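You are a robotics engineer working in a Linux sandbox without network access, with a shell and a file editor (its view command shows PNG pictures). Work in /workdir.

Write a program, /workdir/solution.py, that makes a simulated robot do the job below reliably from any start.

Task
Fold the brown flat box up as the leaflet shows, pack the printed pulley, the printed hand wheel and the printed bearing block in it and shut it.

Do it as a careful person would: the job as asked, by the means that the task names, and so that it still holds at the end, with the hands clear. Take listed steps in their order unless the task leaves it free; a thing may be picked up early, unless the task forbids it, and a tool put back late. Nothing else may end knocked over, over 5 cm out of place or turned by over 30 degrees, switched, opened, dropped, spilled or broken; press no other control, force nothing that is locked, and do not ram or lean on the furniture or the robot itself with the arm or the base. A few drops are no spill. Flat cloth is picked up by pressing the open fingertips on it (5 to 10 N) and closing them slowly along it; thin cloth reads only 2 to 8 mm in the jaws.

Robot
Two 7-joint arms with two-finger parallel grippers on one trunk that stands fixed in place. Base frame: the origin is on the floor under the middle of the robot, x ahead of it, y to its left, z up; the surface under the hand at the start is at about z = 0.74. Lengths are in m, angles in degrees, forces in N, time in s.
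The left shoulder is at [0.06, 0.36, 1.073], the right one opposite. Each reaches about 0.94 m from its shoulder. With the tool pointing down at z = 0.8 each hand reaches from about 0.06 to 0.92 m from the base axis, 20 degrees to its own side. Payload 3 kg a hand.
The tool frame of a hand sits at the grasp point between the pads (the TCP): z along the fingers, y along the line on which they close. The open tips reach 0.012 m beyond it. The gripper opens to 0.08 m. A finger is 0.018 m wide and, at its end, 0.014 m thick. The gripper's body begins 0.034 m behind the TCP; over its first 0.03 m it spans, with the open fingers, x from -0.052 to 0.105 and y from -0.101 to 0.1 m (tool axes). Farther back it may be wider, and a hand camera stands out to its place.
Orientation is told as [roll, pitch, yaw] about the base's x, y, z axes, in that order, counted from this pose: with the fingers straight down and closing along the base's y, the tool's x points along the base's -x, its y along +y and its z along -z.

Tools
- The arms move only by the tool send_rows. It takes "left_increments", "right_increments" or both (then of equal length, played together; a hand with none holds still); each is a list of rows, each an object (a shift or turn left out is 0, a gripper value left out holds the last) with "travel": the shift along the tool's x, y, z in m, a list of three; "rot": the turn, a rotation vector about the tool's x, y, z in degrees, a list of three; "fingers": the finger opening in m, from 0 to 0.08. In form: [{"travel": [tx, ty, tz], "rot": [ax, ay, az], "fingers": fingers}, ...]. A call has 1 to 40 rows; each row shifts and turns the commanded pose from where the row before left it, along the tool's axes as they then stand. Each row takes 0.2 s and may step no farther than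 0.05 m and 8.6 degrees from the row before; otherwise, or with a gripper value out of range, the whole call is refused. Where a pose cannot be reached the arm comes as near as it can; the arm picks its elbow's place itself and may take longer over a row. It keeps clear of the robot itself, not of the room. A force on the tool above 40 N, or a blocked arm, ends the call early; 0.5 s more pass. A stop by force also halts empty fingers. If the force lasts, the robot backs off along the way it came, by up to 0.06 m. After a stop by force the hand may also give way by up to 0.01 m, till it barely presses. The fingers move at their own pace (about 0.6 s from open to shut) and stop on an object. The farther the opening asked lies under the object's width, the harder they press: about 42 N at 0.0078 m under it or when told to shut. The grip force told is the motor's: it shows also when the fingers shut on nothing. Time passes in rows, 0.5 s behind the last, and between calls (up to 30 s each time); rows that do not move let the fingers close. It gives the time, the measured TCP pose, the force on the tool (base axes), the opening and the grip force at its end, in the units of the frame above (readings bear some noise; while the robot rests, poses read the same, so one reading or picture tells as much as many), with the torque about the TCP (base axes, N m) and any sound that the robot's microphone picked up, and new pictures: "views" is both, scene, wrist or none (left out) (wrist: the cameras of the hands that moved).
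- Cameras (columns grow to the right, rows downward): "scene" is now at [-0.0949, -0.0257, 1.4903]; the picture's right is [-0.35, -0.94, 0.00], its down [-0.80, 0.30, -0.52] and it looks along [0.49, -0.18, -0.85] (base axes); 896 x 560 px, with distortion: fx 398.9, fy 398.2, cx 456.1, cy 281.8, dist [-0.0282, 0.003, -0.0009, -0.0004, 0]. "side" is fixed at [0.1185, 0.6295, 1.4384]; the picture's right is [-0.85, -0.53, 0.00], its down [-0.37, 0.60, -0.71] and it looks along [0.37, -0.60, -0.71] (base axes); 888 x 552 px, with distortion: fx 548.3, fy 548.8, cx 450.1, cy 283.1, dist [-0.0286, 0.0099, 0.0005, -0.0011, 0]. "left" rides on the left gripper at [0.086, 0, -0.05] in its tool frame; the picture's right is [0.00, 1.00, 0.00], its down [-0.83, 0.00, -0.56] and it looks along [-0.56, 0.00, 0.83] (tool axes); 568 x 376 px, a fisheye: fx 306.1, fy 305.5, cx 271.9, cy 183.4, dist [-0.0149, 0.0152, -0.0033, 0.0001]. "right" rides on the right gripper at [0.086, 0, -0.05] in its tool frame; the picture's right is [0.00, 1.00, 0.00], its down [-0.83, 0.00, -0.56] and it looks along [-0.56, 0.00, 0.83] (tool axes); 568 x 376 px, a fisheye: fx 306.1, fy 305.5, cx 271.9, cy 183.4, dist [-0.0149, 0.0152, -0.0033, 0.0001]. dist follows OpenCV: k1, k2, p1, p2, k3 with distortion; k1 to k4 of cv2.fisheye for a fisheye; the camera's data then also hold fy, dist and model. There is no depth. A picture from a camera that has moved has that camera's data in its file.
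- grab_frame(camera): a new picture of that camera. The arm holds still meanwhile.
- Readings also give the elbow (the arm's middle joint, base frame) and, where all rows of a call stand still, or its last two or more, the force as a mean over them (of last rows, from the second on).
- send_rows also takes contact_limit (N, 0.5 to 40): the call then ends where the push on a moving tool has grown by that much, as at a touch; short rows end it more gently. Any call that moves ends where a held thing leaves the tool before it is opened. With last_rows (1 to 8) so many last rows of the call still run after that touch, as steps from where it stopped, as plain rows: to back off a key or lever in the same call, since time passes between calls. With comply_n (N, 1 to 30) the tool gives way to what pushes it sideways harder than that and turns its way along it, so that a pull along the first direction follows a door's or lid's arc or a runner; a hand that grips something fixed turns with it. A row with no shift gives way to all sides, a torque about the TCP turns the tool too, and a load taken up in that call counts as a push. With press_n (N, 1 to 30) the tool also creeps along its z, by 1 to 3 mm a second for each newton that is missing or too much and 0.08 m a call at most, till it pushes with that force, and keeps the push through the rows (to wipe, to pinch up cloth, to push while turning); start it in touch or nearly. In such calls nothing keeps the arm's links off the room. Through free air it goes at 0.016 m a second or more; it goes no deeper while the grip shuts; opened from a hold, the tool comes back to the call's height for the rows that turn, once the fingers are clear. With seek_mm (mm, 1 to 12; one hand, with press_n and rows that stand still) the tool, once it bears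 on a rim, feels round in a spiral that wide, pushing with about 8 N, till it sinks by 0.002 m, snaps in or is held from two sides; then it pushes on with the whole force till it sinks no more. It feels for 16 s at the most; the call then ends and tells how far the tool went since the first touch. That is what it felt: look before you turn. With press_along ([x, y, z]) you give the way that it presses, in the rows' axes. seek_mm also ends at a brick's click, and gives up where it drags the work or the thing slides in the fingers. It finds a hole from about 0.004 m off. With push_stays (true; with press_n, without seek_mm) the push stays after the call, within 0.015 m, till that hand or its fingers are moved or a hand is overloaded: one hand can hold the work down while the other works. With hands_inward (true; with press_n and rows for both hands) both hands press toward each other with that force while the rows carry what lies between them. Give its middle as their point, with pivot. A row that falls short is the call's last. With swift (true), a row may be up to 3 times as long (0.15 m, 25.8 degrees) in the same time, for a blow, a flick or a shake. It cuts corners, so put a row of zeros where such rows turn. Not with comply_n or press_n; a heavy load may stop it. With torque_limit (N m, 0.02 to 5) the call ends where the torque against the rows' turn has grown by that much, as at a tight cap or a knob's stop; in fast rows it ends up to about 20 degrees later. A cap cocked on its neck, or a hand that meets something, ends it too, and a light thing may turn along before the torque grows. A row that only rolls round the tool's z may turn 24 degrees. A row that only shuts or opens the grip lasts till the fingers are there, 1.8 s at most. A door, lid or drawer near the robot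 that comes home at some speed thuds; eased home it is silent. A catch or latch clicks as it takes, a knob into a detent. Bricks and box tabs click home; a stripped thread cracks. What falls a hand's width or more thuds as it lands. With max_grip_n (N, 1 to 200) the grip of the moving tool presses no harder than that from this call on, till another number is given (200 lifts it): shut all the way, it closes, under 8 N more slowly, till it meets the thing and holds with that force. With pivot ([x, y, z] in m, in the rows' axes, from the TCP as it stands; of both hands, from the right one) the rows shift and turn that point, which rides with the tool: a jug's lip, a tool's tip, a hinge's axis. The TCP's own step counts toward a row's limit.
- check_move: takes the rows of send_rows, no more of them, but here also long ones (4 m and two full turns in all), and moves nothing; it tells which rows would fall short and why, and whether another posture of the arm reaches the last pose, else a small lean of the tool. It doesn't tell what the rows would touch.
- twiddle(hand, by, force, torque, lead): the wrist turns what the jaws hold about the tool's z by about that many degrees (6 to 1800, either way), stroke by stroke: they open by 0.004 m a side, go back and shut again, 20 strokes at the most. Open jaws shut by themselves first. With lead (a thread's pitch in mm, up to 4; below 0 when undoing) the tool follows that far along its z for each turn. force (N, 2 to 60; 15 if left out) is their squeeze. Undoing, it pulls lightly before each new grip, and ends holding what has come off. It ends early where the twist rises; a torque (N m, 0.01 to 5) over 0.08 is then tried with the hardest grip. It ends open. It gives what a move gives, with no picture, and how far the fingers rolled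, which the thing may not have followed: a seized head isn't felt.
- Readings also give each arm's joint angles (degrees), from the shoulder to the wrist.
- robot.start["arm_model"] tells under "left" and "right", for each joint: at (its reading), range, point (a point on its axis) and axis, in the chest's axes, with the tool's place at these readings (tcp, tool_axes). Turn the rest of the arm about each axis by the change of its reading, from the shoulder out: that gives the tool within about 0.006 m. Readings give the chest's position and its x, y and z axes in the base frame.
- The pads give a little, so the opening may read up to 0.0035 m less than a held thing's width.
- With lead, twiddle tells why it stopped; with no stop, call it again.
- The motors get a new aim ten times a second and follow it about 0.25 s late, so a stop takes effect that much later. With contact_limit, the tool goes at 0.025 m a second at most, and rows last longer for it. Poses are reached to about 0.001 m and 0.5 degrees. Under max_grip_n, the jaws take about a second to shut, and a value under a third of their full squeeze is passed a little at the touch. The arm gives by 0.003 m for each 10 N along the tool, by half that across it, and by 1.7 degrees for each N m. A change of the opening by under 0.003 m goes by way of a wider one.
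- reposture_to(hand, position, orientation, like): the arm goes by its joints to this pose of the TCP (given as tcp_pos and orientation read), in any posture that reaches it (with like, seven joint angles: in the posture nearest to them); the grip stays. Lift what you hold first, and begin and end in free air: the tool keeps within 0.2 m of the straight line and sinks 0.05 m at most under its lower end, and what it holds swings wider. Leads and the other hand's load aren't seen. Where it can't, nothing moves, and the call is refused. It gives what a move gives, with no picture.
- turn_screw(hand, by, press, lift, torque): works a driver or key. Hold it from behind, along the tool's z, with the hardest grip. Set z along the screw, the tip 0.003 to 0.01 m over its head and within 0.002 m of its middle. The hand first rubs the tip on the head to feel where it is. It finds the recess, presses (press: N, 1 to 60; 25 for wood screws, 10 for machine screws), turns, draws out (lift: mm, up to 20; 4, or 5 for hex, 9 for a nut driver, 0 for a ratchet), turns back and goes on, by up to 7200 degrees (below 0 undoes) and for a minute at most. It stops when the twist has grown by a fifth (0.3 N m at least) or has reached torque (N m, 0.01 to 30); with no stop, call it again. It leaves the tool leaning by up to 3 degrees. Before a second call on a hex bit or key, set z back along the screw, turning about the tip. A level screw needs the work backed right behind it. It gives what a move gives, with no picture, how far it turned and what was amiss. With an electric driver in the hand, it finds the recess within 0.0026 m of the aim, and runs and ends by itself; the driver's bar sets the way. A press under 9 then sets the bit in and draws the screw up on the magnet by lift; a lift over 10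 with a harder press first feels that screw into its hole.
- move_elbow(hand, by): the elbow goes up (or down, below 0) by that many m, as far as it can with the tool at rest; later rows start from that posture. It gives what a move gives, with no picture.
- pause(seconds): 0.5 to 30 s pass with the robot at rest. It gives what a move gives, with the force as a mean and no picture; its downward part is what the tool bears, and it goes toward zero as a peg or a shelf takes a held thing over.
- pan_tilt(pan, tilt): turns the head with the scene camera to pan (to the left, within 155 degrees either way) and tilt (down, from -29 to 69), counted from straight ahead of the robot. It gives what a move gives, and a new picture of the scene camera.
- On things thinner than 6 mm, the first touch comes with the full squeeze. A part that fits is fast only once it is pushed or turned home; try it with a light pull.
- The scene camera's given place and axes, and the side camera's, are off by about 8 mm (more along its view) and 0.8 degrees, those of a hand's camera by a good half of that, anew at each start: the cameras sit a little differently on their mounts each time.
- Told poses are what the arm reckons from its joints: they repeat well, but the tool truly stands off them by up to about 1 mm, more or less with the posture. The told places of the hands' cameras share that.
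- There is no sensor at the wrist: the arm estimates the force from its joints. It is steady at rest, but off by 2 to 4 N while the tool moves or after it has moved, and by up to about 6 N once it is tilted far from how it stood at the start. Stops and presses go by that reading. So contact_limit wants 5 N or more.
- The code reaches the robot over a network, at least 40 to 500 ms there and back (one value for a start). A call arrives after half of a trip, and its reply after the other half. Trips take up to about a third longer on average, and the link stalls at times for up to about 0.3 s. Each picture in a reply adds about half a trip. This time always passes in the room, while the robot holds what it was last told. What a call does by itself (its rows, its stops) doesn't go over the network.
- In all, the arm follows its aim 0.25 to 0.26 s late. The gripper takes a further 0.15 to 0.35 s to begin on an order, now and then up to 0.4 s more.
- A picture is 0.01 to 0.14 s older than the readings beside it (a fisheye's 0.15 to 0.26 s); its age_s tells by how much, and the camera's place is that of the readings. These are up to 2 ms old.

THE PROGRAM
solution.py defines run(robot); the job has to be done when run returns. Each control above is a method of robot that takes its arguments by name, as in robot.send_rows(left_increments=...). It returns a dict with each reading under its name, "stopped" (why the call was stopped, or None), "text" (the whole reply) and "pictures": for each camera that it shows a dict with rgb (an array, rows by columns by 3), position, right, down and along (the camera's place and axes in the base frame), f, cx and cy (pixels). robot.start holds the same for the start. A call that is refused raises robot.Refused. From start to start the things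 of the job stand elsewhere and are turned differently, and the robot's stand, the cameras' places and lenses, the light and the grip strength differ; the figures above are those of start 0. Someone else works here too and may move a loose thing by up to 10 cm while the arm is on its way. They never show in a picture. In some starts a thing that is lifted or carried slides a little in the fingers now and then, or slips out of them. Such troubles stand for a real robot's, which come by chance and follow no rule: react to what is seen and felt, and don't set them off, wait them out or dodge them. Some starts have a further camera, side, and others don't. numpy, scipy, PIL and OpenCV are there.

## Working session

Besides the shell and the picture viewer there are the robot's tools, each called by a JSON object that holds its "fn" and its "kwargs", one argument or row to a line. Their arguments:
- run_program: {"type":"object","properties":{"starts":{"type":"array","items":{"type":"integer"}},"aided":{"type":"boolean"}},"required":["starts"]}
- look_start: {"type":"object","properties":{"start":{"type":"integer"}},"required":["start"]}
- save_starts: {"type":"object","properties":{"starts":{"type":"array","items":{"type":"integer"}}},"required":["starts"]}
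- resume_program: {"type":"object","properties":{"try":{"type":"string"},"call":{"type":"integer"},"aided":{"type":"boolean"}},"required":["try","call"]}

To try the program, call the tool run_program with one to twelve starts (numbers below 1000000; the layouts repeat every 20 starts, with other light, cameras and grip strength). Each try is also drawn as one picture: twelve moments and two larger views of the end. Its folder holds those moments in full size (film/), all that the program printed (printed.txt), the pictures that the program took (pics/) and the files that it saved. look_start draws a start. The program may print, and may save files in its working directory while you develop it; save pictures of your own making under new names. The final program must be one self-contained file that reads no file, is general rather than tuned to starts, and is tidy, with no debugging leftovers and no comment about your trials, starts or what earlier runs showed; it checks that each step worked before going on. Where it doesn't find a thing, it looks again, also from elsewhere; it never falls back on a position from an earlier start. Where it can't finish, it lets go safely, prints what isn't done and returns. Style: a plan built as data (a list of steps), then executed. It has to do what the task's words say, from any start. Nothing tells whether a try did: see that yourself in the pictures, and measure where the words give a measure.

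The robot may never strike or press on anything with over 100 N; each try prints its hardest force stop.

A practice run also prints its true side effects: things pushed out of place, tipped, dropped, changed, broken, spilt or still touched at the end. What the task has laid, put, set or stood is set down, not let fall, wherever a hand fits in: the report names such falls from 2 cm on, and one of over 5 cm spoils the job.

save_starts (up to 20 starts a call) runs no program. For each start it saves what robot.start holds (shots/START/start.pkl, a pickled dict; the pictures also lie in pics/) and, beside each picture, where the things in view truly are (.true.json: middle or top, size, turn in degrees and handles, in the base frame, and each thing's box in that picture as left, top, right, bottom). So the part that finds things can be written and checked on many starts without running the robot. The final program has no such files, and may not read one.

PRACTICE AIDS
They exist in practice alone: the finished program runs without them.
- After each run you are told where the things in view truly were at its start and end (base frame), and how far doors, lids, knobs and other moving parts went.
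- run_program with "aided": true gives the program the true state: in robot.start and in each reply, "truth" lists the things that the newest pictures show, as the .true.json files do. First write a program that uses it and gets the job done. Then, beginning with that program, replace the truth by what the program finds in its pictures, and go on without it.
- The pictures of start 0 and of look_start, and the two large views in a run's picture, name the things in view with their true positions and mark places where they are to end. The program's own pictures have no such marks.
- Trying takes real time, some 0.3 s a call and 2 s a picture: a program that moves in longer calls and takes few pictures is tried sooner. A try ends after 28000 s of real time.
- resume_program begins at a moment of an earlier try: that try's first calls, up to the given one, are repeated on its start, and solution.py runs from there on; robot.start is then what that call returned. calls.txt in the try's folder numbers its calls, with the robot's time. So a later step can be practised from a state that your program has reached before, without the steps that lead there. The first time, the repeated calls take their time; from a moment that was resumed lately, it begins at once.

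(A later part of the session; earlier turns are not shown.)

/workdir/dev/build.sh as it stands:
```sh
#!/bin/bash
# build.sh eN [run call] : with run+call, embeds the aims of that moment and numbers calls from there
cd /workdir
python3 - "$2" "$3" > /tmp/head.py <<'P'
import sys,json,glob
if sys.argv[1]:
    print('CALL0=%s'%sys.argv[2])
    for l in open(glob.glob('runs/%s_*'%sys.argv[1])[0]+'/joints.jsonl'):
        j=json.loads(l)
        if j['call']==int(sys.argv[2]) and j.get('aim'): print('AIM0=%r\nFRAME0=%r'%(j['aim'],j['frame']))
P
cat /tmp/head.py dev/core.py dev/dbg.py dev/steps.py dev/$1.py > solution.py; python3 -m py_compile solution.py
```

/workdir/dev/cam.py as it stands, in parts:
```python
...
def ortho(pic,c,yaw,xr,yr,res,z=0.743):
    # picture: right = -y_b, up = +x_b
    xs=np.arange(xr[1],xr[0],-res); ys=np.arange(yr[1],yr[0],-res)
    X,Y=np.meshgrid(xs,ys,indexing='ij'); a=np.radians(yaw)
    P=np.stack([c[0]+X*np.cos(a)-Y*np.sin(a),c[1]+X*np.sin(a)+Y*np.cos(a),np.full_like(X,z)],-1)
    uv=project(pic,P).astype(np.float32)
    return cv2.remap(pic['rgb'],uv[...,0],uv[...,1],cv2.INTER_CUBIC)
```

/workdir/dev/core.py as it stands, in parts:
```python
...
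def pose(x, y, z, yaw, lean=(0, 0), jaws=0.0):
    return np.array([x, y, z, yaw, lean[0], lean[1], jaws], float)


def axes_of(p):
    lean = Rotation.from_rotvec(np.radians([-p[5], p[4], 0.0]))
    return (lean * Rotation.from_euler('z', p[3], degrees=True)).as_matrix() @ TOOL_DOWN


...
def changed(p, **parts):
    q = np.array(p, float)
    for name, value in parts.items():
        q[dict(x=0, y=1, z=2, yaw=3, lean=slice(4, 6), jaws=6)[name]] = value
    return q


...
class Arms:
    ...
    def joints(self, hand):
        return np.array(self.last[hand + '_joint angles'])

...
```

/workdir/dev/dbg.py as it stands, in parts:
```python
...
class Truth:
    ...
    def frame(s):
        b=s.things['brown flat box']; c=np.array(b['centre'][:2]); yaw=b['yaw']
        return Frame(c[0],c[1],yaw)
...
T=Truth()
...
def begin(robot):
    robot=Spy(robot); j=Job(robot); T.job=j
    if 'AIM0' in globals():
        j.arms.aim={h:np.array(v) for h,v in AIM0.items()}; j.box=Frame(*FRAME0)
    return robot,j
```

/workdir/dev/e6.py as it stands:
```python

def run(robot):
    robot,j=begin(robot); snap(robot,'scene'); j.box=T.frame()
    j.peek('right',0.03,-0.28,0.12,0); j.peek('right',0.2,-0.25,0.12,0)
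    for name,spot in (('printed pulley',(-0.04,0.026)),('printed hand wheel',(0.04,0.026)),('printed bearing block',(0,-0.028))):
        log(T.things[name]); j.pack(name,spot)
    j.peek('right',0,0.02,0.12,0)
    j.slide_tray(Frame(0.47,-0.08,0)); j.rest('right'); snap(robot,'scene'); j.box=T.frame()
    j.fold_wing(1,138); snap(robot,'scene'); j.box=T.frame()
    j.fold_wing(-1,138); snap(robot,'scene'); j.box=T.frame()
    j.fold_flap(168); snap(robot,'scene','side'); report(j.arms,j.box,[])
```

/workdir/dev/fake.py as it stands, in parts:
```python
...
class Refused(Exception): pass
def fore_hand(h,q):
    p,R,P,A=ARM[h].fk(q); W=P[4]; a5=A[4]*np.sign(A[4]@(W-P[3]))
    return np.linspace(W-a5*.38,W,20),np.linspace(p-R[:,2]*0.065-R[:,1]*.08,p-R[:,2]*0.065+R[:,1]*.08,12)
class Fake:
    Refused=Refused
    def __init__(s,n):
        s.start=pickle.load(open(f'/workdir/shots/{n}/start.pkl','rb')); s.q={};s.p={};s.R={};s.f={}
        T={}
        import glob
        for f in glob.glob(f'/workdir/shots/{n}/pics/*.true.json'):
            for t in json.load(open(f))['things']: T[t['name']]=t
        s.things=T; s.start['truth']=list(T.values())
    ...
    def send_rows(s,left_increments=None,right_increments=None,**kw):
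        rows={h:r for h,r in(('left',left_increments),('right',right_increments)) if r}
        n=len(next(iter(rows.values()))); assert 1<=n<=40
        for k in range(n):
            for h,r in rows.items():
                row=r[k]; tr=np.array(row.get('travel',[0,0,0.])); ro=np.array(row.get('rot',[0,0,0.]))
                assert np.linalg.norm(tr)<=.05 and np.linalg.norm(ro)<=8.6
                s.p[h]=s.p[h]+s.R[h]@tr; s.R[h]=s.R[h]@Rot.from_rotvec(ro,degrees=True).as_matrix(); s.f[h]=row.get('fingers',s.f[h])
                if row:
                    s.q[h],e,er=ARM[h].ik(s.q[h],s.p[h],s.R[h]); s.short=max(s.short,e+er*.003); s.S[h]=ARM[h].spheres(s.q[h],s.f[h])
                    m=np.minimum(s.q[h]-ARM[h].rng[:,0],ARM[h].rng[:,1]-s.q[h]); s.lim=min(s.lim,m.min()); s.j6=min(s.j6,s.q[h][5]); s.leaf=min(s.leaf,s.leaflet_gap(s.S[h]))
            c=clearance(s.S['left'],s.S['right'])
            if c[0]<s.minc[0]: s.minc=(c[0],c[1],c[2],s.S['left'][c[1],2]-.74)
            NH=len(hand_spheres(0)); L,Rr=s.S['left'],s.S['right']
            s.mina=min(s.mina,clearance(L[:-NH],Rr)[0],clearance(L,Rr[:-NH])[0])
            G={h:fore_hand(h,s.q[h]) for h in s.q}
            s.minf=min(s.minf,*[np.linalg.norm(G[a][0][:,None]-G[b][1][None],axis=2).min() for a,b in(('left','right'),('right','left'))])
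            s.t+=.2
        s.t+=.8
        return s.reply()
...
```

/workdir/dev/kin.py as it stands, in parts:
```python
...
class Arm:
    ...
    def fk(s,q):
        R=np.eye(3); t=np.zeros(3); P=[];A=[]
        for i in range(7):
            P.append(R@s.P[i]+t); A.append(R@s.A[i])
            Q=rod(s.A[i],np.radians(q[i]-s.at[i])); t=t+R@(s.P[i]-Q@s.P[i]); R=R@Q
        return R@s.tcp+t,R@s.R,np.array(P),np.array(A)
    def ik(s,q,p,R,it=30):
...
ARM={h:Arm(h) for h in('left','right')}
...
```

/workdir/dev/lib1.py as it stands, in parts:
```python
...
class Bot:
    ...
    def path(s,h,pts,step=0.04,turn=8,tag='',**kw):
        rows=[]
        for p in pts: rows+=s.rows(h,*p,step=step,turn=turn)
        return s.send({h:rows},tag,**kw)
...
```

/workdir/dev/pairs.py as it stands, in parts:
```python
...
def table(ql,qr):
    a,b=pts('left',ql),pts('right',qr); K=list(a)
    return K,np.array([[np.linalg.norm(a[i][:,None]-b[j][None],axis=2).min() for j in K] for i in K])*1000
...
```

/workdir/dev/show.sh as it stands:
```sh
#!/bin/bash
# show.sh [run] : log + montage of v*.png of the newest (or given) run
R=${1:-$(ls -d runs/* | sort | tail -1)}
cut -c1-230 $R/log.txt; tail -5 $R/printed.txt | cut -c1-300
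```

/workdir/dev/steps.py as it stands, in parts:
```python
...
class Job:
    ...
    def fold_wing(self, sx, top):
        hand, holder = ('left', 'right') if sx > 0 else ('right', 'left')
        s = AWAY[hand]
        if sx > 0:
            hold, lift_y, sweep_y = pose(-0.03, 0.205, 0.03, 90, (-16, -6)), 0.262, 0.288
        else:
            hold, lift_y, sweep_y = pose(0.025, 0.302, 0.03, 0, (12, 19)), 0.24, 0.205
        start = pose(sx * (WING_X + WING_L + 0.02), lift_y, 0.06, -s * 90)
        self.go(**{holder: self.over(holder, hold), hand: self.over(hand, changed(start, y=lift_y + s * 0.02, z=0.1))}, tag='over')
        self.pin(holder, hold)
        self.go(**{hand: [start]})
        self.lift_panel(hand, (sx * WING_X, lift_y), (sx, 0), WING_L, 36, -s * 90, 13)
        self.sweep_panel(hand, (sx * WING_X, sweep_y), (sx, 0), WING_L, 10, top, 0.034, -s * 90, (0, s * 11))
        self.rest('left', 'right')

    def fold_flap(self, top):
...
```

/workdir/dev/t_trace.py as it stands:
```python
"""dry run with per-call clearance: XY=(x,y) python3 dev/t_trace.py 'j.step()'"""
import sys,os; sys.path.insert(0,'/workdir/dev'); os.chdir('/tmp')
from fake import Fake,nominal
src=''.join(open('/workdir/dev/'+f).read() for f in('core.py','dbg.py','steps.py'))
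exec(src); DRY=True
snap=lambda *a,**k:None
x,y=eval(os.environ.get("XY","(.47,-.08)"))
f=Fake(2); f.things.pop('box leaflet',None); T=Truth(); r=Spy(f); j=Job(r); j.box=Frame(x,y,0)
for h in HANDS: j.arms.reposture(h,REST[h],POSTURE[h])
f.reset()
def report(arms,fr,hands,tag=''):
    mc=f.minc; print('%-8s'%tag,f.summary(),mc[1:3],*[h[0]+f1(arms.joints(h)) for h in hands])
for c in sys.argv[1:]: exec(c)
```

```bash
cd /workdir; cat > dev/fitprobe.py <<'P'
import json,glob,re,sys; sys.path.insert(0,'/workdir/dev')
from pairs import *
exec(open('/workdir/dev/core.py').read())
o=json.load(open('/workdir/runs/033_start2/probe.json'))
np.set_printoptions(linewidth=200,suppress=True,precision=0)
B=[]
for x in o:
    m=re.search(r'\(row (\d+): ([^;]*);',x['text'])
    if not m: continue
    k=int(m.group(1))-x['n1']
    if k<2 or 'other arm' not in m.group(2): continue
    p0,p1=np.array(x['p0']),np.array(x['p1']); p=p0+(p1-p0)*(k-.5)/x['n2']
    R=axes_of(p); tcp=p[:3]-.012*R[:,2]
    q,e,er=ARM['right'].ik(x['qr'],tcp,R,200)
    K,D=table(x['ql'],q)
    pl,Rl,P,A=ARM['left'].fk(x['ql']); W=P[4]
    B.append((x['ql'],tcp,R,q))
    print('dz %3.0f'%((tcp[2]-pl[2])*1000),'yaw %3.0f'%p[3],'fore-hand',D[0,6].round(),'f2-hand',D[1,6].round(),'bulge-hand',D[2,6].round(),'l6-hand',D[3,6].round(),'l7-hand',D[4,6].round(),D[6,4].round(),'hh',D[6,6].round(),'f2-l7',D[1,4].round(),'l7l7',D[4,4].round(),'f2-cam',D[1,7].round())
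import pickle; pickle.dump(B,open('/tmp/B.pkl','wb'))
P
python3 dev/fitprobe.py | sort -k2 -n | awk 'NR%2==0'
```

```text
dz  -6 yaw  15 fore-hand 365.0 f2-hand 169.0 bulge-hand 194.0 l6-hand 149.0 l7-hand 51.0 95.0 hh 14.0 f2-l7 153.0 l7l7 88.0 f2-cam 192.0
dz  -2 yaw  96 fore-hand 385.0 f2-hand 226.0 bulge-hand 275.0 l6-hand 195.0 l7-hand 127.0 127.0 hh 115.0 f2-l7 173.0 l7l7 155.0 f2-cam 238.0
dz   2 yaw  91 fore-hand 370.0 f2-hand 192.0 bulge-hand 245.0 l6-hand 166.0 l7-hand 97.0 98.0 hh 87.0 f2-l7 158.0 l7l7 90.0 f2-cam 216.0
dz   3 yaw  75 fore-hand 356.0 f2-hand 177.0 bulge-hand 231.0 l6-hand 164.0 l7-hand 95.0 101.0 hh 70.0 f2-l7 154.0 l7l7 91.0 f2-cam 209.0
dz   9 yaw  95 fore-hand 341.0 f2-hand 182.0 bulge-hand 231.0 l6-hand 180.0 l7-hand 118.0 117.0 hh 67.0 f2-l7 160.0 l7l7 188.0 f2-cam 217.0
dz  11 yaw  -2 fore-hand 310.0 f2-hand 170.0 bulge-hand 227.0 l6-hand 170.0 l7-hand 166.0 147.0 hh 87.0 f2-l7 173.0 l7l7 197.0 f2-cam 217.0
dz  12 yaw  90 fore-hand 370.0 f2-hand 217.0 bulge-hand 272.0 l6-hand 186.0 l7-hand 128.0 129.0 hh 121.0 f2-l7 168.0 l7l7 139.0 f2-cam 227.0
dz  13 yaw  98 fore-hand 373.0 f2-hand 211.0 bulge-hand 261.0 l6-hand 173.0 l7-hand 113.0 122.0 hh 103.0 f2-l7 160.0 l7l7 125.0 f2-cam 221.0
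dz  15 yaw   4 fore-hand 336.0 f2-hand 141.0 bulge-hand 173.0 l6-hand 129.0 l7-hand 44.0 102.0 hh 16.0 f2-l7 135.0 l7l7 91.0 f2-cam 165.0
dz  16 yaw 109 fore-hand 377.0 f2-hand 200.0 bulge-hand 243.0 l6-hand 153.0 l7-hand 92.0 104.0 hh 70.0 f2-l7 153.0 l7l7 92.0 f2-cam 212.0
dz  18 yaw  -5 fore-hand 291.0 f2-hand 178.0 bulge-hand 208.0 l6-hand 178.0 l7-hand 181.0 123.0 hh 94.0 f2-l7 155.0 l7l7 197.0 f2-cam 213.0
dz  21 yaw  -0 fore-hand 304.0 f2-hand 156.0 bulge-hand 188.0 l6-hand 156.0 l7-hand 133.0 132.0 hh 122.0 f2-l7 164.0 l7l7 175.0 f2-cam 203.0
dz  22 yaw 108 fore-hand 362.0 f2-hand 190.0 bulge-hand 245.0 l6-hand 163.0 l7-hand 112.0 146.0 hh 105.0 f2-l7 173.0 l7l7 174.0 f2-cam 220.0
dz  27 yaw  -5 fore-hand 302.0 f2-hand 147.0 bulge-hand 181.0 l6-hand 147.0 l7-hand 121.0 129.0 hh 111.0 f2-l7 162.0 l7l7 172.0 f2-cam 196.0
dz  28 yaw  -6 fore-hand 296.0 f2-hand 146.0 bulge-hand 178.0 l6-hand 146.0 l7-hand 129.0 138.0 hh 121.0 f2-l7 159.0 l7l7 175.0 f2-cam 195.0
dz  29 yaw -14 fore-hand 348.0 f2-hand 152.0 bulge-hand 188.0 l6-hand 123.0 l7-hand 39.0 127.0 hh 43.0 f2-l7 159.0 l7l7 122.0 f2-cam 177.0
dz  34 yaw  96 fore-hand 311.0 f2-hand 170.0 bulge-hand 237.0 l6-hand 170.0 l7-hand 162.0 181.0 hh 102.0 f2-l7 178.0 l7l7 239.0 f2-cam 224.0
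dz  37 yaw  -9 fore-hand 330.0 f2-hand 146.0 bulge-hand 192.0 l6-hand 137.0 l7-hand 72.0 89.0 hh 42.0 f2-l7 175.0 l7l7 154.0 f2-cam 190.0
dz  38 yaw  -3 fore-hand 305.0 f2-hand 140.0 bulge-hand 184.0 l6-hand 140.0 l7-hand 106.0 116.0 hh 91.0 f2-l7 170.0 l7l7 168.0 f2-cam 194.0
dz  38 yaw  96 fore-hand 322.0 f2-hand 171.0 bulge-hand 225.0 l6-hand 168.0 l7-hand 113.0 145.0 hh 56.0 f2-l7 159.0 l7l7 179.0 f2-cam 202.0
dz  39 yaw  -6 fore-hand 299.0 f2-hand 146.0 bulge-hand 196.0 l6-hand 146.0 l7-hand 125.0 134.0 hh 51.0 f2-l7 169.0 l7l7 176.0 f2-cam 200.0
dz  42 yaw  -9 fore-hand 323.0 f2-hand 141.0 bulge-hand 189.0 l6-hand 135.0 l7-hand 76.0 96.0 hh 51.0 f2-l7 175.0 l7l7 158.0 f2-cam 188.0
dz  42 yaw 110 fore-hand 352.0 f2-hand 181.0 bulge-hand 228.0 l6-hand 132.0 l7-hand 87.0 138.0 hh 94.0 f2-l7 153.0 l7l7 124.0 f2-cam 198.0
dz  44 yaw  73 fore-hand 306.0 f2-hand 190.0 bulge-hand 246.0 l6-hand 190.0 l7-hand 146.0 143.0 hh 72.0 f2-l7 163.0 l7l7 180.0 f2-cam 207.0
dz  47 yaw  -5 fore-hand 295.0 f2-hand 140.0 bulge-hand 193.0 l6-hand 140.0 l7-hand 121.0 139.0 hh 54.0 f2-l7 170.0 l7l7 175.0 f2-cam 196.0
dz  52 yaw  -7 fore-hand 250.0 f2-hand 160.0 bulge-hand 210.0 l6-hand 160.0 l7-hand 211.0 175.0 hh 141.0 f2-l7 152.0 l7l7 226.0 f2-cam 203.0
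dz  52 yaw -12 fore-hand 361.0 f2-hand 165.0 bulge-hand 203.0 l6-hand 109.0 l7-hand 64.0 86.0 hh 51.0 f2-l7 184.0 l7l7 136.0 f2-cam 174.0
dz  53 yaw 101 fore-hand 337.0 f2-hand 187.0 bulge-hand 247.0 l6-hand 168.0 l7-hand 119.0 114.0 hh 43.0 f2-l7 170.0 l7l7 167.0 f2-cam 210.0
dz  55 yaw  87 fore-hand 273.0 f2-hand 151.0 bulge-hand 218.0 l6-hand 151.0 l7-hand 176.0 198.0 hh 113.0 f2-l7 156.0 l7l7 253.0 f2-cam 212.0
dz  56 yaw  -4 fore-hand 298.0 f2-hand 127.0 bulge-hand 179.0 l6-hand 127.0 l7-hand 97.0 117.0 hh 81.0 f2-l7 172.0 l7l7 170.0 f2-cam 186.0
dz  56 yaw 105 fore-hand 270.0 f2-hand 134.0 bulge-hand 182.0 l6-hand 134.0 l7-hand 142.0 157.0 hh 68.0 f2-l7 146.0 l7l7 228.0 f2-cam 193.0
dz  62 yaw 108 fore-hand 349.0 f2-hand 182.0 bulge-hand 235.0 l6-hand 131.0 l7-hand 103.0 148.0 hh 113.0 f2-l7 161.0 l7l7 131.0 f2-cam 201.0
dz  64 yaw  13 fore-hand 247.0 f2-hand 149.0 bulge-hand 175.0 l6-hand 149.0 l7-hand 182.0 180.0 hh 159.0 f2-l7 147.0 l7l7 197.0 f2-cam 188.0
dz  65 yaw  79 fore-hand 306.0 f2-hand 186.0 bulge-hand 258.0 l6-hand 167.0 l7-hand 148.0 170.0 hh 145.0 f2-l7 172.0 l7l7 183.0 f2-cam 208.0
dz  67 yaw -10 fore-hand 242.0 f2-hand 142.0 bulge-hand 200.0 l6-hand 142.0 l7-hand 193.0 180.0 hh 131.0 f2-l7 160.0 l7l7 218.0 f2-cam 196.0
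dz  68 yaw 103 fore-hand 326.0 f2-hand 167.0 bulge-hand 223.0 l6-hand 119.0 l7-hand 93.0 152.0 hh 112.0 f2-l7 150.0 l7l7 117.0 f2-cam 187.0
dz  70 yaw -19 fore-hand 238.0 f2-hand 125.0 bulge-hand 150.0 l6-hand 125.0 l7-hand 167.0 204.0 hh 173.0 f2-l7 143.0 l7l7 214.0 f2-cam 182.0
dz  72 yaw  -4 fore-hand 271.0 f2-hand 116.0 bulge-hand 169.0 l6-hand 116.0 l7-hand 120.0 143.0 hh 114.0 f2-l7 168.0 l7l7 184.0 f2-cam 182.0
dz  73 yaw -19 fore-hand 272.0 f2-hand 119.0 bulge-hand 174.0 l6-hand 119.0 l7-hand 123.0 160.0 hh 117.0 f2-l7 175.0 l7l7 198.0 f2-cam 185.0
dz  78 yaw  76 fore-hand 275.0 f2-hand 166.0 bulge-hand 229.0 l6-hand 166.0 l7-hand 153.0 192.0 hh 107.0 f2-l7 160.0 l7l7 212.0 f2-cam 200.0
dz  82 yaw   5 fore-hand 261.0 f2-hand 129.0 bulge-hand 191.0 l6-hand 129.0 l7-hand 150.0 163.0 hh 92.0 f2-l7 174.0 l7l7 191.0 f2-cam 195.0
dz  82 yaw  89 fore-hand 313.0 f2-hand 171.0 bulge-hand 238.0 l6-hand 161.0 l7-hand 132.0 108.0 hh 71.0 f2-l7 170.0 l7l7 146.0 f2-cam 201.0
dz  85 yaw 104 fore-hand 321.0 f2-hand 166.0 bulge-hand 230.0 l6-hand 131.0 l7-hand 118.0 185.0 hh 140.0 f2-l7 176.0 l7l7 176.0 f2-cam 206.0
dz  86 yaw  86 fore-hand 296.0 f2-hand 179.0 bulge-hand 247.0 l6-hand 176.0 l7-hand 147.0 145.0 hh 82.0 f2-l7 170.0 l7l7 184.0 f2-cam 202.0
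dz  89 yaw  74 fore-hand 292.0 f2-hand 174.0 bulge-hand 240.0 l6-hand 174.0 l7-hand 159.0 130.0 hh 92.0 f2-l7 174.0 l7l7 174.0 f2-cam 205.0
dz  89 yaw -18 fore-hand 314.0 f2-hand 126.0 bulge-hand 181.0 l6-hand 93.0 l7-hand 67.0 116.0 hh 69.0 f2-l7 171.0 l7l7 154.0 f2-cam 155.0
dz  91 yaw 109 fore-hand 328.0 f2-hand 167.0 bulge-hand 230.0 l6-hand 135.0 l7-hand 117.0 174.0 hh 136.0 f2-l7 178.0 l7l7 179.0 f2-cam 207.0
dz  97 yaw  13 fore-hand 312.0 f2-hand 125.0 bulge-hand 181.0 l6-hand 85.0 l7-hand 68.0 192.0 hh 111.0 f2-l7 192.0 l7l7 148.0 f2-cam 191.0
dz  99 yaw  73 fore-hand 259.0 f2-hand 166.0 bulge-hand 233.0 l6-hand 166.0 l7-hand 163.0 193.0 hh 115.0 f2-l7 163.0 l7l7 212.0 f2-cam 196.0
dz 106 yaw -12 fore-hand 292.0 f2-hand 123.0 bulge-hand 191.0 l6-hand 100.0 l7-hand 94.0 211.0 hh 130.0 f2-l7 194.0 l7l7 170.0 f2-cam 190.0
dz 107 yaw -10 fore-hand 221.0 f2-hand 135.0 bulge-hand 206.0 l6-hand 138.0 l7-hand 197.0 219.0 hh 159.0 f2-l7 186.0 l7l7 232.0 f2-cam 206.0
dz 111 yaw 107 fore-hand 319.0 f2-hand 166.0 bulge-hand 229.0 l6-hand 124.0 l7-hand 116.0 186.0 hh 152.0 f2-l7 172.0 l7l7 169.0 f2-cam 201.0
dz 113 yaw  19 fore-hand 258.0 f2-hand 151.0 bulge-hand 230.0 l6-hand 151.0 l7-hand 181.0 226.0 hh 161.0 f2-l7 207.0 l7l7 208.0 f2-cam 225.0
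dz 113 yaw 100 fore-hand 309.0 f2-hand 166.0 bulge-hand 232.0 l6-hand 121.0 l7-hand 116.0 185.0 hh 156.0 f2-l7 162.0 l7l7 142.0 f2-cam 192.0
dz 117 yaw  71 fore-hand 259.0 f2-hand 176.0 bulge-hand 254.0 l6-hand 169.0 l7-hand 170.0 214.0 hh 178.0 f2-l7 179.0 l7l7 209.0 f2-cam 209.0
dz 118 yaw  98 fore-hand 218.0 f2-hand 116.0 bulge-hand 180.0 l6-hand 117.0 l7-hand 173.0 210.0 hh 127.0 f2-l7 147.0 l7l7 260.0 f2-cam 188.0
dz 122 yaw  -6 fore-hand 191.0 f2-hand 125.0 bulge-hand 172.0 l6-hand 136.0 l7-hand 208.0 193.0 hh 153.0 f2-l7 152.0 l7l7 232.0 f2-cam 181.0
dz 124 yaw  91 fore-hand 223.0 f2-hand 116.0 bulge-hand 182.0 l6-hand 116.0 l7-hand 165.0 252.0 hh 165.0 f2-l7 143.0 l7l7 248.0 f2-cam 182.0
dz 125 yaw  82 fore-hand 275.0 f2-hand 170.0 bulge-hand 246.0 l6-hand 161.0 l7-hand 157.0 195.0 hh 162.0 f2-l7 177.0 l7l7 207.0 f2-cam 205.0
dz 127 yaw  71 fore-hand 267.0 f2-hand 172.0 bulge-hand 251.0 l6-hand 159.0 l7-hand 158.0 214.0 hh 183.0 f2-l7 177.0 l7l7 167.0 f2-cam 205.0
dz 128 yaw   1 fore-hand 206.0 f2-hand 113.0 bulge-hand 177.0 l6-hand 116.0 l7-hand 178.0 192.0 hh 137.0 f2-l7 165.0 l7l7 212.0 f2-cam 183.0
dz 128 yaw 106 fore-hand 259.0 f2-hand 146.0 bulge-hand 218.0 l6-hand 146.0 l7-hand 176.0 239.0 hh 153.0 f2-l7 194.0 l7l7 259.0 f2-cam 219.0
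dz 132 yaw  -3 fore-hand 286.0 f2-hand 112.0 bulge-hand 177.0 l6-hand 82.0 l7-hand 80.0 215.0 hh 140.0 f2-l7 187.0 l7l7 163.0 f2-cam 179.0
dz 135 yaw  10 fore-hand 195.0 f2-hand 130.0 bulge-hand 190.0 l6-hand 141.0 l7-hand 209.0 202.0 hh 161.0 f2-l7 167.0 l7l7 225.0 f2-cam 190.0
dz 142 yaw  82 fore-hand 240.0 f2-hand 157.0 bulge-hand 233.0 l6-hand 157.0 l7-hand 167.0 211.0 hh 138.0 f2-l7 165.0 l7l7 219.0 f2-cam 193.0
dz 145 yaw  88 fore-hand 271.0 f2-hand 180.0 bulge-hand 257.0 l6-hand 179.0 l7-hand 175.0 195.0 hh 137.0 f2-l7 186.0 l7l7 215.0 f2-cam 213.0
dz 149 yaw  97 fore-hand 279.0 f2-hand 175.0 bulge-hand 252.0 l6-hand 167.0 l7-hand 164.0 195.0 hh 136.0 f2-l7 186.0 l7l7 214.0 f2-cam 212.0
dz 152 yaw   8 fore-hand 291.0 f2-hand 138.0 bulge-hand 211.0 l6-hand 121.0 l7-hand 121.0 189.0 hh 132.0 f2-l7 220.0 l7l7 207.0 f2-cam 211.0
dz 152 yaw -13 fore-hand 238.0 f2-hand 140.0 bulge-hand 214.0 l6-hand 140.0 l7-hand 183.0 231.0 hh 174.0 f2-l7 222.0 l7l7 262.0 f2-cam 223.0
dz 154 yaw  75 fore-hand 244.0 f2-hand 173.0 bulge-hand 251.0 l6-hand 164.0 l7-hand 167.0 244.0 hh 203.0 f2-l7 183.0 l7l7 218.0 f2-cam 211.0
dz 156 yaw -16 fore-hand 192.0 f2-hand 108.0 bulge-hand 175.0 l6-hand 116.0 l7-hand 185.0 244.0 hh 203.0 f2-l7 184.0 l7l7 253.0 f2-cam 189.0
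dz 158 yaw  13 fore-hand 211.0 f2-hand 137.0 bulge-hand 211.0 l6-hand 142.0 l7-hand 199.0 231.0 hh 172.0 f2-l7 197.0 l7l7 232.0 f2-cam 214.0
```

```bash
cd /workdir; cat > dev/fitprobe2.py <<'P'
import pickle,sys; sys.path.insert(0,'/workdir/dev')
from kin import *
from scipy.optimize import least_squares
B=pickle.load(open('/tmp/B.pkl','rb'))
F=[(ARM['left'].fk(b[0]),ARM['right'].fk(b[3])) for b in B]
def geo(f,v):
    p,R,P,A=f; W=P[4]; a5=A[4]*np.sign(A[4]@(W-P[3])); side=A[5]
    return np.linspace(W-a5*.35+side*v[1],W+a5*v[0]+side*v[1],60),np.linspace(p+R@[v[2],0,v[3]],p+R@[v[5],0,v[4]],30)
def res(v):
    out=[]
    for l,r in F:
        a,b=geo(l,v),geo(r,v)
        d1=np.linalg.norm(a[0][:,None]-b[1][None],axis=2).min(); d2=np.linalg.norm(b[0][:,None]-a[1][None],axis=2).min()
        out.append(min(d1,d2)-v[6])
    return np.array(out)*1000
for v0 in ([0,0,0,-.05,-.2,0,.16],[-.03,.02,0.02,-.05,-.1,0.02,.17],[0,0,-0.02,-.03,-.15,0.0,.15]):
    s=least_squares(res,v0,loss='cauchy',f_scale=3,x_scale=.01); r=res(s.x)
    print((s.x*1000).round(),np.percentile(r,[0,5,25,50,75,95,100]).round())
P
python3 dev/fitprobe2.py
```

```text
[   4.  -63.  -28.  171. -182.    4.  113.] [-19. -12.  -3.   1.  10.  42.  66.]
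[  10.  -26.   -4.  -36. -129.    8.  153.] [-30. -16.  -5.   0.   9.  27.  50.]
[  10.  -40.  -28.  116. -161.    6.  135.] [-29. -15.  -4.   1.   7.  36.  56.]
```

```bash
cd /workdir; cat > dev/fitprobe3.py <<'P'
import pickle,sys,json,glob; sys.path.insert(0,'/workdir/dev')
from kin import *
from scipy.optimize import least_squares
B=pickle.load(open('/tmp/B.pkl','rb'))
F=[(ARM['left'].fk(b[0]),ARM['right'].fk(b[3])) for b in B]
def frames(f):
    p,R,P,A=f; W=P[4]; a5=A[4]*np.sign(A[4]@(W-P[3])); side=A[5]
    return W,np.c_[a5,side,np.cross(a5,side)],p,R
FL=[[np.array(x) for x in zip(*[frames(f[k]) for f in F])] for k in (0,1)]
NA,NH=3,4
def gap(v,FL):
    A=v[:NA*4].reshape(NA,4); H=v[NA*4:].reshape(NH,4); out=[]
    for a,b in ((0,1),(1,0)):
        pa=FL[a][0][:,None]+np.einsum('nij,kj->nki',FL[a][1],A[:,:3]); ph=FL[b][2][:,None]+np.einsum('nij,kj->nki',FL[b][3],H[:,:3])
        d=np.linalg.norm(pa[:,:,None]-ph[:,None],axis=3)-A[None,:,3,None]-H[None,None,:,3]
        out.append(d.reshape(len(d),-1).min(1))
    return np.minimum(*out)*1000
OK=[]
for R in sorted(glob.glob('/workdir/runs/*')):
    try: J=[json.loads(l) for l in open(R+'/joints.jsonl')]
    except: continue
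    if R[-10:-7] in('012','033'): continue
    OK+=[(ARM['left'].fk(j['left_joint angles']),ARM['right'].fk(j['right_joint angles'])) for j in J if 'left_joint angles' in j]
OL=[[np.array(x) for x in zip(*[frames(f[k]) for f in OK])] for k in (0,1)]
rng=np.random.default_rng(0); best=[]
for it in range(60):
    v0=np.r_[0,0,0,.06, -.06,.04,0,.06, -.15,0.03,0,.06, 0,.06,-.07,.07, 0,-.06,-.07,.07, 0,0,-.15,.08, 0,0,-.05,.09]+rng.normal(0,.02,28)
    s=least_squares(lambda v:np.r_[gap(v,FL),np.minimum(gap(v,OL),0),(v-v0)*20],v0,loss='soft_l1',f_scale=2,x_scale=.01,max_nfev=150); best.append((s.cost,s.x))
best.sort(key=lambda t:t[0])
np.set_printoptions(suppress=True,linewidth=200)
for c,v in best[:3]:
    print(round(c),(v*1000).round().reshape(-1,4).tolist(),np.percentile(gap(v,FL),[0,5,25,50,75,95,100]).round(),gap(v,OL).min().round())
np.save('/workdir/dev/ctrl.npy',np.array([v for c,v in best[:3]]))
P
python3 dev/fitprobe3.py
```

```text
799 [[4.0, -68.0, -4.0, 29.0], [8.0, 21.0, 2.0, 75.0], [-90.0, 11.0, 41.0, 101.0], [24.0, -5.0, -95.0, 108.0], [6.0, -49.0, -101.0, 79.0], [-2.0, -0.0, -194.0, 77.0], [3.0, 74.0, -57.0, 64.0]] [-31.  -8.  -2.  -0.   3.   8.  21.] 4.0
817 [[3.0, -65.0, -2.0, 33.0], [-42.0, 49.0, 53.0, 100.0], [-97.0, -70.0, -19.0, 9.0], [-4.0, 104.0, -90.0, 39.0], [26.0, -11.0, -97.0, 111.0], [32.0, 26.0, -140.0, 53.0], [-2.0, -1.0, -192.0, 76.0]] [-30.  -8.  -3.   0.   2.   9.  28.] -5.0
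860 [[-1.0, -66.0, -1.0, 23.0], [4.0, 27.0, 6.0, 68.0], [-134.0, 47.0, 2.0, 31.0], [-1.0, 85.0, -87.0, 60.0], [-12.0, -67.0, -106.0, 68.0], [-3.0, -0.0, -191.0, 85.0], [23.0, -6.0, -102.0, 115.0]] [-28.  -8.  -3.  -0.   3.  10.  28.] 1.0
```

```bash
cd /workdir
python3 - <<'P'
s=open('dev/fake.py').read()
a=s.index("def fore_hand"); b=s.index("class Fake:")
s=s[:a]+'''CT=np.load('/workdir/dev/ctrl.npy').reshape(3,7,4)
def fore_hand(h,q):
    p,R,P,A=ARM[h].fk(q); W=P[4]; a5=A[4]*np.sign(A[4]@(W-P[3])); M=np.c_[a5,A[5],np.cross(a5,A[5])]
    return W+CT[:,:3,:3]@M.T,p+CT[:,3:,:3]@R.T
def ctrl_gap(G):
    return np.mean(np.minimum(*[(np.linalg.norm(G[a][0][:,:,None]-G[b][1][:,None],axis=3)-CT[:,:3,3,None]-CT[:,None,3:,3]).min((1,2)) for a,b in(('left','right'),('right','left'))]))
'''+s[b:]
s=s.replace("s.minf=min(s.minf,*[np.linalg.norm(G[a][0][:,None]-G[b][1][None],axis=2).min() for a,b in(('left','right'),('right','left'))])","s.minf=min(s.minf,ctrl_gap(G))")
open('dev/fake.py','w').write(s)
P
python3 dev/t_trace.py "j.fold_flap(168)" "j.fold_wing(1,138)" "j.fold_wing(-1,138)" | grep -v "^bite\|^pin" | cut -c1-45;  XY="((.46,.13),)" python3 dev/t_trace.py  2>/dev/null; XY="(.46,.13)" python3 dev/t_trace.py "j.fold_side(-1,'right')" "j.fold_side(1,'left')" "j.fold_front()" | grep -v "^bite\|^pin" | cut -c1-45
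```

```text
over     c 48 a 49 f 44 s 0 j15 w 14 (np.int6
feel     c 19 a 26 f 20 s 0 j17 w  5 (np.int6
low      c 20 a 26 f 19 s 0 j19 w  5 (np.int6
lift     c 20 a 21 f 12 s 0 j19 w  5 (np.int6
off      c 30 a 30 f 20 s 0 j18 w  9 (np.int6
sweep    c 53 a 54 f 38 s 0 j15 w  4 (np.int6
back     c 53 a 54 f 42 s 0 j20 w  4 (np.int6
rest     c 90 a 90 f 55 s 0 j21 w 28 (np.int6
over     c 39 a 70 f -3 s 0 j33 w 14 (np.int6
feel     c 15 a 59 f  9 s 0 j51 w 23 (np.int6
low      c 15 a 60 f 11 s 0 j51 w 23 (np.int6
lift     c 15 a 58 f 13 s 0 j50 w 23 (np.int6
off      c 18 a 66 f 25 s 0 j52 w 26 (np.int6
sweep    c 40 a 58 f 24 s 0 j37 w 15 (np.int6
back     c 46 a 58 f 24 s 0 j37 w 15 (np.int6
rest     c 69 a 84 f 75 s 0 j33 w 13 (np.int6
over     c 56 a 81 f 31 s 0 j31 w 30 (np.int6
feel     c 29 a 56 f 13 s 0 j53 w 30 (np.int6
low      c 30 a 56 f 17 s 0 j58 w 28 (np.int6
lift     c 33 a 55 f 11 s 0 j58 w 29 (np.int6
off      c 43 a 62 f 15 s 0 j56 w 30 (np.int6
sweep    c 17 a 79 f 29 s 0 j48 w 15 (np.int6
back     c 17 a 77 f 18 s 0 j47 w 15 (np.int6
rest     c 69 a 82 f 19 s 0 j31 w 29 (np.int6
over     c 66 a 89 f 38 s 0 j27 w 29 (np.int6
feel     c 41 a 65 f 20 s 0 j41 w 23 (np.int6
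low      c 42 a 65 f 23 s 0 j46 w 21 (np.int6
lift     c 41 a 64 f 14 s 0 j48 w 22 (np.int6
off      c 48 a 70 f 19 s 0 j45 w 24 (np.int6
sweep    c 26 a 89 f 39 s 0 j35 w  9 (np.int6
back     c 26 a 91 f 29 s 0 j35 w  9 (np.int6
rest     c 78 a 97 f 30 s 0 j27 w 28 (np.int6
over     c 74 a 86 f 40 s 0 j26 w -7 (np.int6
feel     c 41 a 80 f 42 s 0 j54 w 24 (np.int6
low      c 42 a 80 f 44 s 0 j54 w 25 (np.int6
lift     c 46 a 78 f 45 s 0 j52 w 25 (np.int6
off      c 55 a 85 f 55 s 0 j55 w 28 (np.int6
sweep    c 26 a 92 f 71 s 0 j35 w 13 (np.int6
back     c 26 a 92 f 71 s 0 j35 w 13 (np.int6
rest     c 81 a121 f114 s 0 j25 w -8 (np.int6
over     c112 a112 f 86 s 0 j25 w 23 (np.int6
feel     c112 a112 f101 s 0 j38 w 16 (np.int6
low      c114 a114 f118 s 0 j36 w 15 (np.int6
lift     c112 a112 f 98 s 0 j37 w 16 (np.int6
off      c116 a116 f105 s 0 j36 w 15 (np.int6
raise50  c 94 a 94 f 78 s 0 j37 w 16 (np.int6
raise70  c 87 a 87 f 70 s 0 j36 w 12 (np.int6
raise100 c 61 a 61 f 51 s 0 j36 w  5 (np.int6
roll     c 49 a 49 f 43 s 0 j39 w  6 (np.int6
roll     c 41 a 41 f 41 s 0 j38 w  5 (np.int6
roll     c 43 a 43 f 43 s 0 j37 w  4 (np.int6
roll     c 44 a 44 f 48 s 0 j37 w  4 (np.int6
roll     c 42 a 42 f 48 s 0 j36 w  3 (np.int6
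unpin    c 42 a 42 f 54 s 0 j23 w 18 (np.int6
rest     c105 a139 f130 s 0 j23 w 41 (np.int6
wipe     c362 a362 f342 s 0 j36 w  3 (np.int6
wipe     c339 a339 f333 s 0 j41 w  8 (np.int6
wipe     c321 a321 f303 s 0 j49 w 18 (np.int6
wipe     c322 a322 f304 s 0 j54 w 25 (np.int6
wipe     c324 a324 f311 s 0 j53 w 25 (np.int6
wipe     c327 a327 f315 s 0 j52 w 24 (np.int6
         c9000 a9000 f9000 s 0 j99 w 99 (0, 0
press    c328 a328 f318 s 0 j52 w 24 (np.int6
open     c329 a329 f318 s 0 j52 w 24 (np.int6
up       c320 a320 f287 s 0 j50 w 26 (np.int6
```

```bash
cd /workdir; python3 - <<'P'
s=open('dev/steps.py').read()
s=s.replace("changed(start, y=lift_y + s * 0.02, z=0.1))}, tag='over')","changed(start, y=lift_y + s * (0.06 if sx > 0 else 0.02), z=0.1))}, tag='over')")
s=s.replace("hold, lift_y, sweep_y = pose(-0.03, 0.205, 0.03, 90, (-16, -6)), 0.262, 0.288","hold, lift_y, sweep_y = pose(-0.03, 0.205, 0.03, 90, (-17, -6)), 0.266, 0.288")
open('dev/steps.py','w').write(s)
open('dev/e6.py','w').write('''
def run(robot):
    robot,j=begin(robot); snap(robot,'scene'); j.box=T.frame()
    j.fold_wing(1,138); snap(robot,'scene'); j.box=T.frame()
    j.fold_wing(-1,138); snap(robot,'scene'); j.box=T.frame()
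    j.fold_flap(168); snap(robot,'scene','side'); report(j.arms,j.box,[])
''')
P
python3 dev/t_trace.py "j.fold_wing(1,138)" | grep -v "^bite\|^pin" | cut -c1-45; dev/build.sh e6 032 221
```

```text
over     c 82 a 99 f 23 s 0 j32 w 14 (np.int6
feel     c 19 a 62 f 13 s 0 j50 w 22 (np.int6
low      c 19 a 64 f 15 s 0 j50 w 23 (np.int6
lift     c 19 a 62 f 17 s 0 j49 w 23 (np.int6
off      c 22 a 70 f 29 s 0 j51 w 26 (np.int6
sweep    c 42 a 59 f 26 s 0 j37 w 15 (np.int6
back     c 46 a 59 f 26 s 0 j37 w 15 (np.int6
rest     c 69 a 86 f 77 s 0 j32 w 13 (np.int6
```

{"fn": "resume_program", "kwargs": {
  "try": "032_start2",
  "call": 221,
  "aided": true
}}

```text
start 2: the program ran to its end; ended at 531 s after 76 calls; force stops 0; side effects: none; picture: runs/034_start2/film.png
truly, at the start (base frame, m): brown flat box middle [0.466, 0.125, 0.741], turned 25.0 degrees; printed pulley middle [0.415, -0.152, 0.75], turned 15.0 degrees; brown flat box inside top [0.465, 0.127, 0.743], turned 25.0 degrees; printed hand wheel middle [0.559, -0.13, 0.75], turned 149.0 degrees; printed bearing block middle [0.698, -0.115, 0.75], turned -3.0 degrees; brown flat box right side middle [0.568, 0.172, 0.741], turned to -0.0 degrees (shut 90.0, open 0.0); brown flat box right back ear middle [0.519, 0.278, 0.741], turned to 0.0 degrees (shut 90.0, open 0.0); brown flat box back wall middle [0.417, 0.232, 0.741], turned to -0.0 degrees (shut 90.0, open 0.0); brown flat box right front ear middle [0.616, 0.065, 0.741], turned to -0.0 degrees (shut 90.0, open 0.0); brown flat box front wall middle [0.514, 0.018, 0.741], turned to -0.0 degrees (shut 90.0, open 0.0); cloth tray middle [0.6, -0.36, 0.76], turned -90.0 degrees; brown flat box right lid wing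 middle [0.462, 0.379, 0.741], turned to 0.0 degrees (shut 90.0, open 0.0); brown flat box wall top middle [0.526, -0.008, 0.741], turned to -0.0 degrees (shut 90.0, open 0.0); brown flat box left side middle [0.364, 0.078, 0.741], turned to 0.0 degrees (shut 90.0, open 0.0); brown flat box lid middle [0.37, 0.334, 0.741], turned to -0.0 degrees (shut 90.0, open 0.0); brown flat box left back ear middle [0.315, 0.185, 0.741], turned to 0.0 degrees (shut 90.0, open 0.0)
truly, at the end (base frame, m): brown flat box middle [0.481, -0.076, 0.741], turned 3.0 degrees; printed pulley middle [0.44, -0.052, 0.753], turned 16.0 degrees; brown flat box inside top [0.481, -0.074, 0.743], turned 3.0 degrees; printed hand wheel middle [0.521, -0.048, 0.753], turned 150.0 degrees; printed bearing block middle [0.483, -0.103, 0.753], turned 2.0 degrees; brown flat box wall top middle [0.485, -0.164, 0.793], turned to 86.8 degrees (shut 90.0, open 0.0); cloth tray middle [0.6, -0.36, 0.76], turned -90.0 degrees; brown flat box front wall middle [0.486, -0.167, 0.767], turned to 89.4 degrees (shut 90.0, open 0.0); brown flat box inner wall middle [0.485, -0.16, 0.768], turned to 92.4 degrees (shut 90.0, open 0.0); brown flat box right side middle [0.568, -0.071, 0.767], turned to 89.0 degrees (shut 90.0, open 0.0); brown flat box left side middle [0.394, -0.08, 0.767], turned to 89.0 degrees (shut 90.0, open 0.0); brown flat box lid flap middle [0.466, 0.239, 0.763], turned to 92.8 degrees (shut 90.0, open 0.0); brown flat box right back ear middle [0.535, 0.017, 0.767], turned to 86.4 degrees (shut 90.0, open 0.0); brown flat box left back ear middle [0.419, 0.011, 0.767], turned to 87.3 degrees (shut 90.0, open 0.0); brown flat box right lid wing middle [0.562, 0.161, 0.759], turned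 to 59.9 degrees (shut 90.0, open 0.0); box leaflet middle [0.841, 0.249, 0.873], turned -107.0 degrees
truly, parts that move: brown flat box right side turns from 90 (shut) to 0 (open) degrees: -0 at the start, -0 to 89.1 on the way, 89 at the end; brown flat box right back ear turns from 90 (shut) to 0 (open) degrees: 0 at the start, 0 to 86.5 on the way, 86.4 at the end; brown flat box back wall turns from 90 (shut) to 0 (open) degrees: -0 at the start, -0.7 to -0 on the way, -0.1 at the end; brown flat box right front ear turns from 90 (shut) to 0 (open) degrees: -0 at the start, -0 to -0 on the way, -0 at the end; brown flat box front wall turns from 90 (shut) to 0 (open) degrees: -0 at the start, -0 to 89.4 on the way, 89.4 at the end; brown flat box right lid wing turns from 90 (shut) to 0 (open) degrees: 0 at the start, 0 to 108.9 on the way, 59.9 at the end; brown flat box wall top turns from 90 (shut) to 0 (open) degrees: -0 at the start, -0 to 86.8 on the way, 86.8 at the end; brown flat box left side turns from 90 (shut) to 0 (open) degrees: 0 at the start, 0 to 89.1 on the way, 89 at the end
```

```bash
cd /workdir; dev/show.sh
```

```text
c223 t393 over R[-31.0 206.2 29.8] e[-1.0 1.2 -0.2] F[-1 -1 1] L[144.8 326.0 99.6] e[-0.2 0.0 -0.4] F[1 -1 0]  | Lbe=87 Lfe=90 Ls=89 Rbe=86 Rs=89 box=[0 0 1] y0 t0 fw=89 in=92 top=87
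c225 t395 pin R[-29.7 205.4 5.0] e[0.3 0.4 6.3] F[-2 -6 15]  | 
c226 t395 pin R[-29.7 205.4 4.9] e[0.3 0.4 8.3] F[-2 -8 20]  | 
c229 t399 feel L[117.1 266.1 3.3] e[0.6 0.1 1.8] F[-0 -1 4]  | 
c232 t402 low L[141.9 265.8 1.2] e[-0.6 -0.2 0.2] F[1 -1 0]  | 
c233 t404 bite L[137.3 265.7 2.0] e[1.4 -0.3 1.0] F[5 -0 -1]  | Rw=1
c234 t404 bite L[136.9 266.0 2.3] e[3.3 -0.0 1.3] F[8 -0 -2]  | box=[0 1 1] y0 t0
c235 t407 lift L[127.9 265.9 23.8] e[0.4 -0.1 0.5] F[1 -0 -1]  | Rw=4 box=[1 1 1] y1 t0
c236 t408 off L[146.2 266.1 30.8] e[-0.3 0.1 0.8] F[1 -1 1]  | 
c238 t410 low L[143.1 265.3 1.2] e[0.6 -0.7 0.2] F[1 -2 1]  | 
c239 t412 bite L[136.6 265.1 1.1] e[0.7 -0.9 0.1] F[2 -0 1]  | 
c240 t413 bite L[135.7 265.4 1.6] e[2.7 -0.6 0.6] F[6 -1 1]  | Rw=5
c241 t414 bite L[134.7 265.3 2.2] e[2.6 -0.7 1.2] F[7 -1 0]  | 
c242 t415 bite L[134.3 265.4 2.7] e[3.3 -0.6 1.7] F[8 -1 1]  | Rw=6
c243 t418 lift L[127.2 266.5 22.8] e[2.3 0.5 -0.5] F[6 -1 -2]  | Rw=36 box=[2 2 1] y1 t0
c244 t419 off L[146.9 265.4 30.5] e[0.4 -0.6 0.5] F[0 -1 -0]  | Rw=12
c246 t424 sweep L[73.8 287.8 38.6] e[2.6 -0.2 11.5] F[-2 -0 28]  | Rw=107 box=[4 3 1] y2 t0
c248 t434 back L[119.5 288.4 131.1] e[-1.0 0.4 0.4] F[1 -0 -1]  | Rw=60
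c249 t438 rest L[78.7 579.3 219.8] e[-1.3 0.3 -0.2] F[0 -0 -0] R[81.3 -221.7 219.9] e[1.3 -0.7 -0.1] F[0 -2 -0]  | box=[4 3 0] y2 t0
c253 t444 over L[25.1 303.4 29.2] e[0.1 1.4 -0.8] F[1 0 1] R[-145.1 220.5 98.5] e[-0.1 0.5 -1.5] F[-0 -2 0]  | box=[0 0 0] y0 t0
c255 t446 pin L[25.0 301.8 6.3] e[-0.0 -0.2 6.9] F[-4 -0 22]  | box=[0 0 1] y0 t0
c256 t447 pin L[25.0 301.8 6.3] e[-0.0 -0.2 8.4] F[-6 0 27]  | 
c259 t451 feel R[-115.7 239.8 3.3] e[0.8 -0.2 1.8] F[0 -1 4]  | 
c262 t454 low R[-142.0 239.7 1.2] e[0.5 -0.3 0.2] F[1 -0 -1]  | 
c263 t456 bite R[-137.1 239.5 0.7] e[-1.2 -0.5 -0.3] F[-3 -2 0]  | 
c264 t457 bite R[-136.8 239.5 0.7] e[-3.4 -0.5 -0.3] F[-7 -2 1]  | 
c265 t460 lift R[-131.5 238.7 20.4] e[-4.2 -1.3 -2.9] F[-9 -6 -3]  | Lw=21 box=[6 -0 4] y1 t2 flap=3 lid=-4
c266 t461 off R[-146.2 240.4 29.7] e[0.3 0.4 -0.3] F[0 -2 2]  | Lw=4 box=[6 -1 1] y1 t0 flap=2 lid=-0
c268 t466 sweep R[-71.2 204.6 26.6] e[0.0 -0.4 -0.5] F[2 -0 1]  | 
c270 t476 back R[-120.8 204.7 130.6] e[-0.3 -0.3 -0.1] F[0 -2 -0]  | 
c271 t480 rest L[96.4 572.9 219.5] e[0.4 -0.1 -0.5] F[1 -0 1] R[67.5 -225.8 221.4] e[-0.7 0.7 1.4] F[2 -1 0]  | box=[6 -0 0] y1 t0
c275 t486 over R[23.2 207.0 30.8] e[-1.8 0.0 0.8] F[1 -0 -0] L[-27.1 378.0 60.3] e[0.9 -0.0 0.3] F[-1 -2 0]  | box=[0 0 0] y0 t0
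c277 t488 pin R[25.1 206.9 3.6] e[0.1 -0.1 7.0] F[-3 -6 15]  | box=[0 0 1] y0 t0
c278 t489 pin R[25.5 207.3 3.5] e[0.5 0.3 8.3] F[-4 -7 19]  | 
c280 t492 feel L[-27.8 349.2 2.9] e[0.2 -0.3 1.4] F[2 -1 5]  | flap=-0
c283 t495 low L[-27.5 374.9 1.2] e[0.5 -0.6 0.6] F[1 -1 0]  | 
c284 t497 bite L[-28.3 371.6 0.7] e[-0.3 2.7 0.1] F[-0 8 1]  | 
c285 t497 bite L[-28.3 371.6 0.7] e[-0.3 3.6 0.1] F[-0 8 1]  | 
c286 t500 lift L[-28.0 365.3 22.3] e[-0.0 3.3 -0.2] F[-1 9 -0]  | box=[1 -0 1] y0 t0 flap=30
c287 t501 off L[-27.6 379.3 29.6] e[0.4 -0.2 -0.4] F[2 -2 -0]  | flap=9
c290 t510 sweep L[0.5 291.6 13.9] e[0.5 -0.2 0.8] F[0 1 4]  | flap=157
c292 t521 back L[1.5 349.8 131.0] e[1.5 0.1 -0.2] F[1 -0 -0]  | box=[1 1 1] y0 t0 flap=93
c293 t525 rest L[102.1 572.6 219.4] e[2.1 1.1 -0.6] F[2 0 -0] R[56.8 -227.3 219.2] e[-1.4 0.0 -0.8] F[1 -2 -2]  | box=[1 -0 0] y0 t0
c297 t530   | 
```

```bash
cd /workdir
ls runs/034_start2; python3 - <<'P'
import pickle,cv2,numpy as np,sys,json,glob
sys.path.insert(0,'dev'); from cam import *
T=[t for t in json.load(open(glob.glob('shots/0/pics/*scene.true.json')[0]))['things'] if t['name']=='brown flat box'][0]
ims=[]
for i in range(4):
    p=pickle.load(open(f'runs/002_start0/blank{i}.pkl','rb'))
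    im=ortho(p,T['centre'][:2],T['yaw'],(-.15,.15),(.08,.38),.0005)[...,::-1].copy()
    for y in np.arange(.1,.38,.02): cv2.line(im,(int((.38-y)/.0005),0),(int((.38-y)/.0005),12),(0,0,255),1); cv2.putText(im,'%d'%round(y*1000),(int((.38-y)/.0005)-12,26),0,.35,(0,0,255))
    ims.append(im)
cv2.imwrite('/tmp/a.png',np.vstack([np.hstack(ims[:2]),np.hstack(ims[2:])]))
P
```

```text
calls.txt
film
film.png
joints.jsonl
log.txt
pics
printed.txt
solution.py
text.txt
v00_scene_.pkl
v00_scene_.png
v01_scene_.pkl
v01_scene_.png
v02_scene_.pkl
v02_scene_.png
v03_scene_.pkl
v03_scene_.png
v04_side_.pkl
v04_side_.png
```

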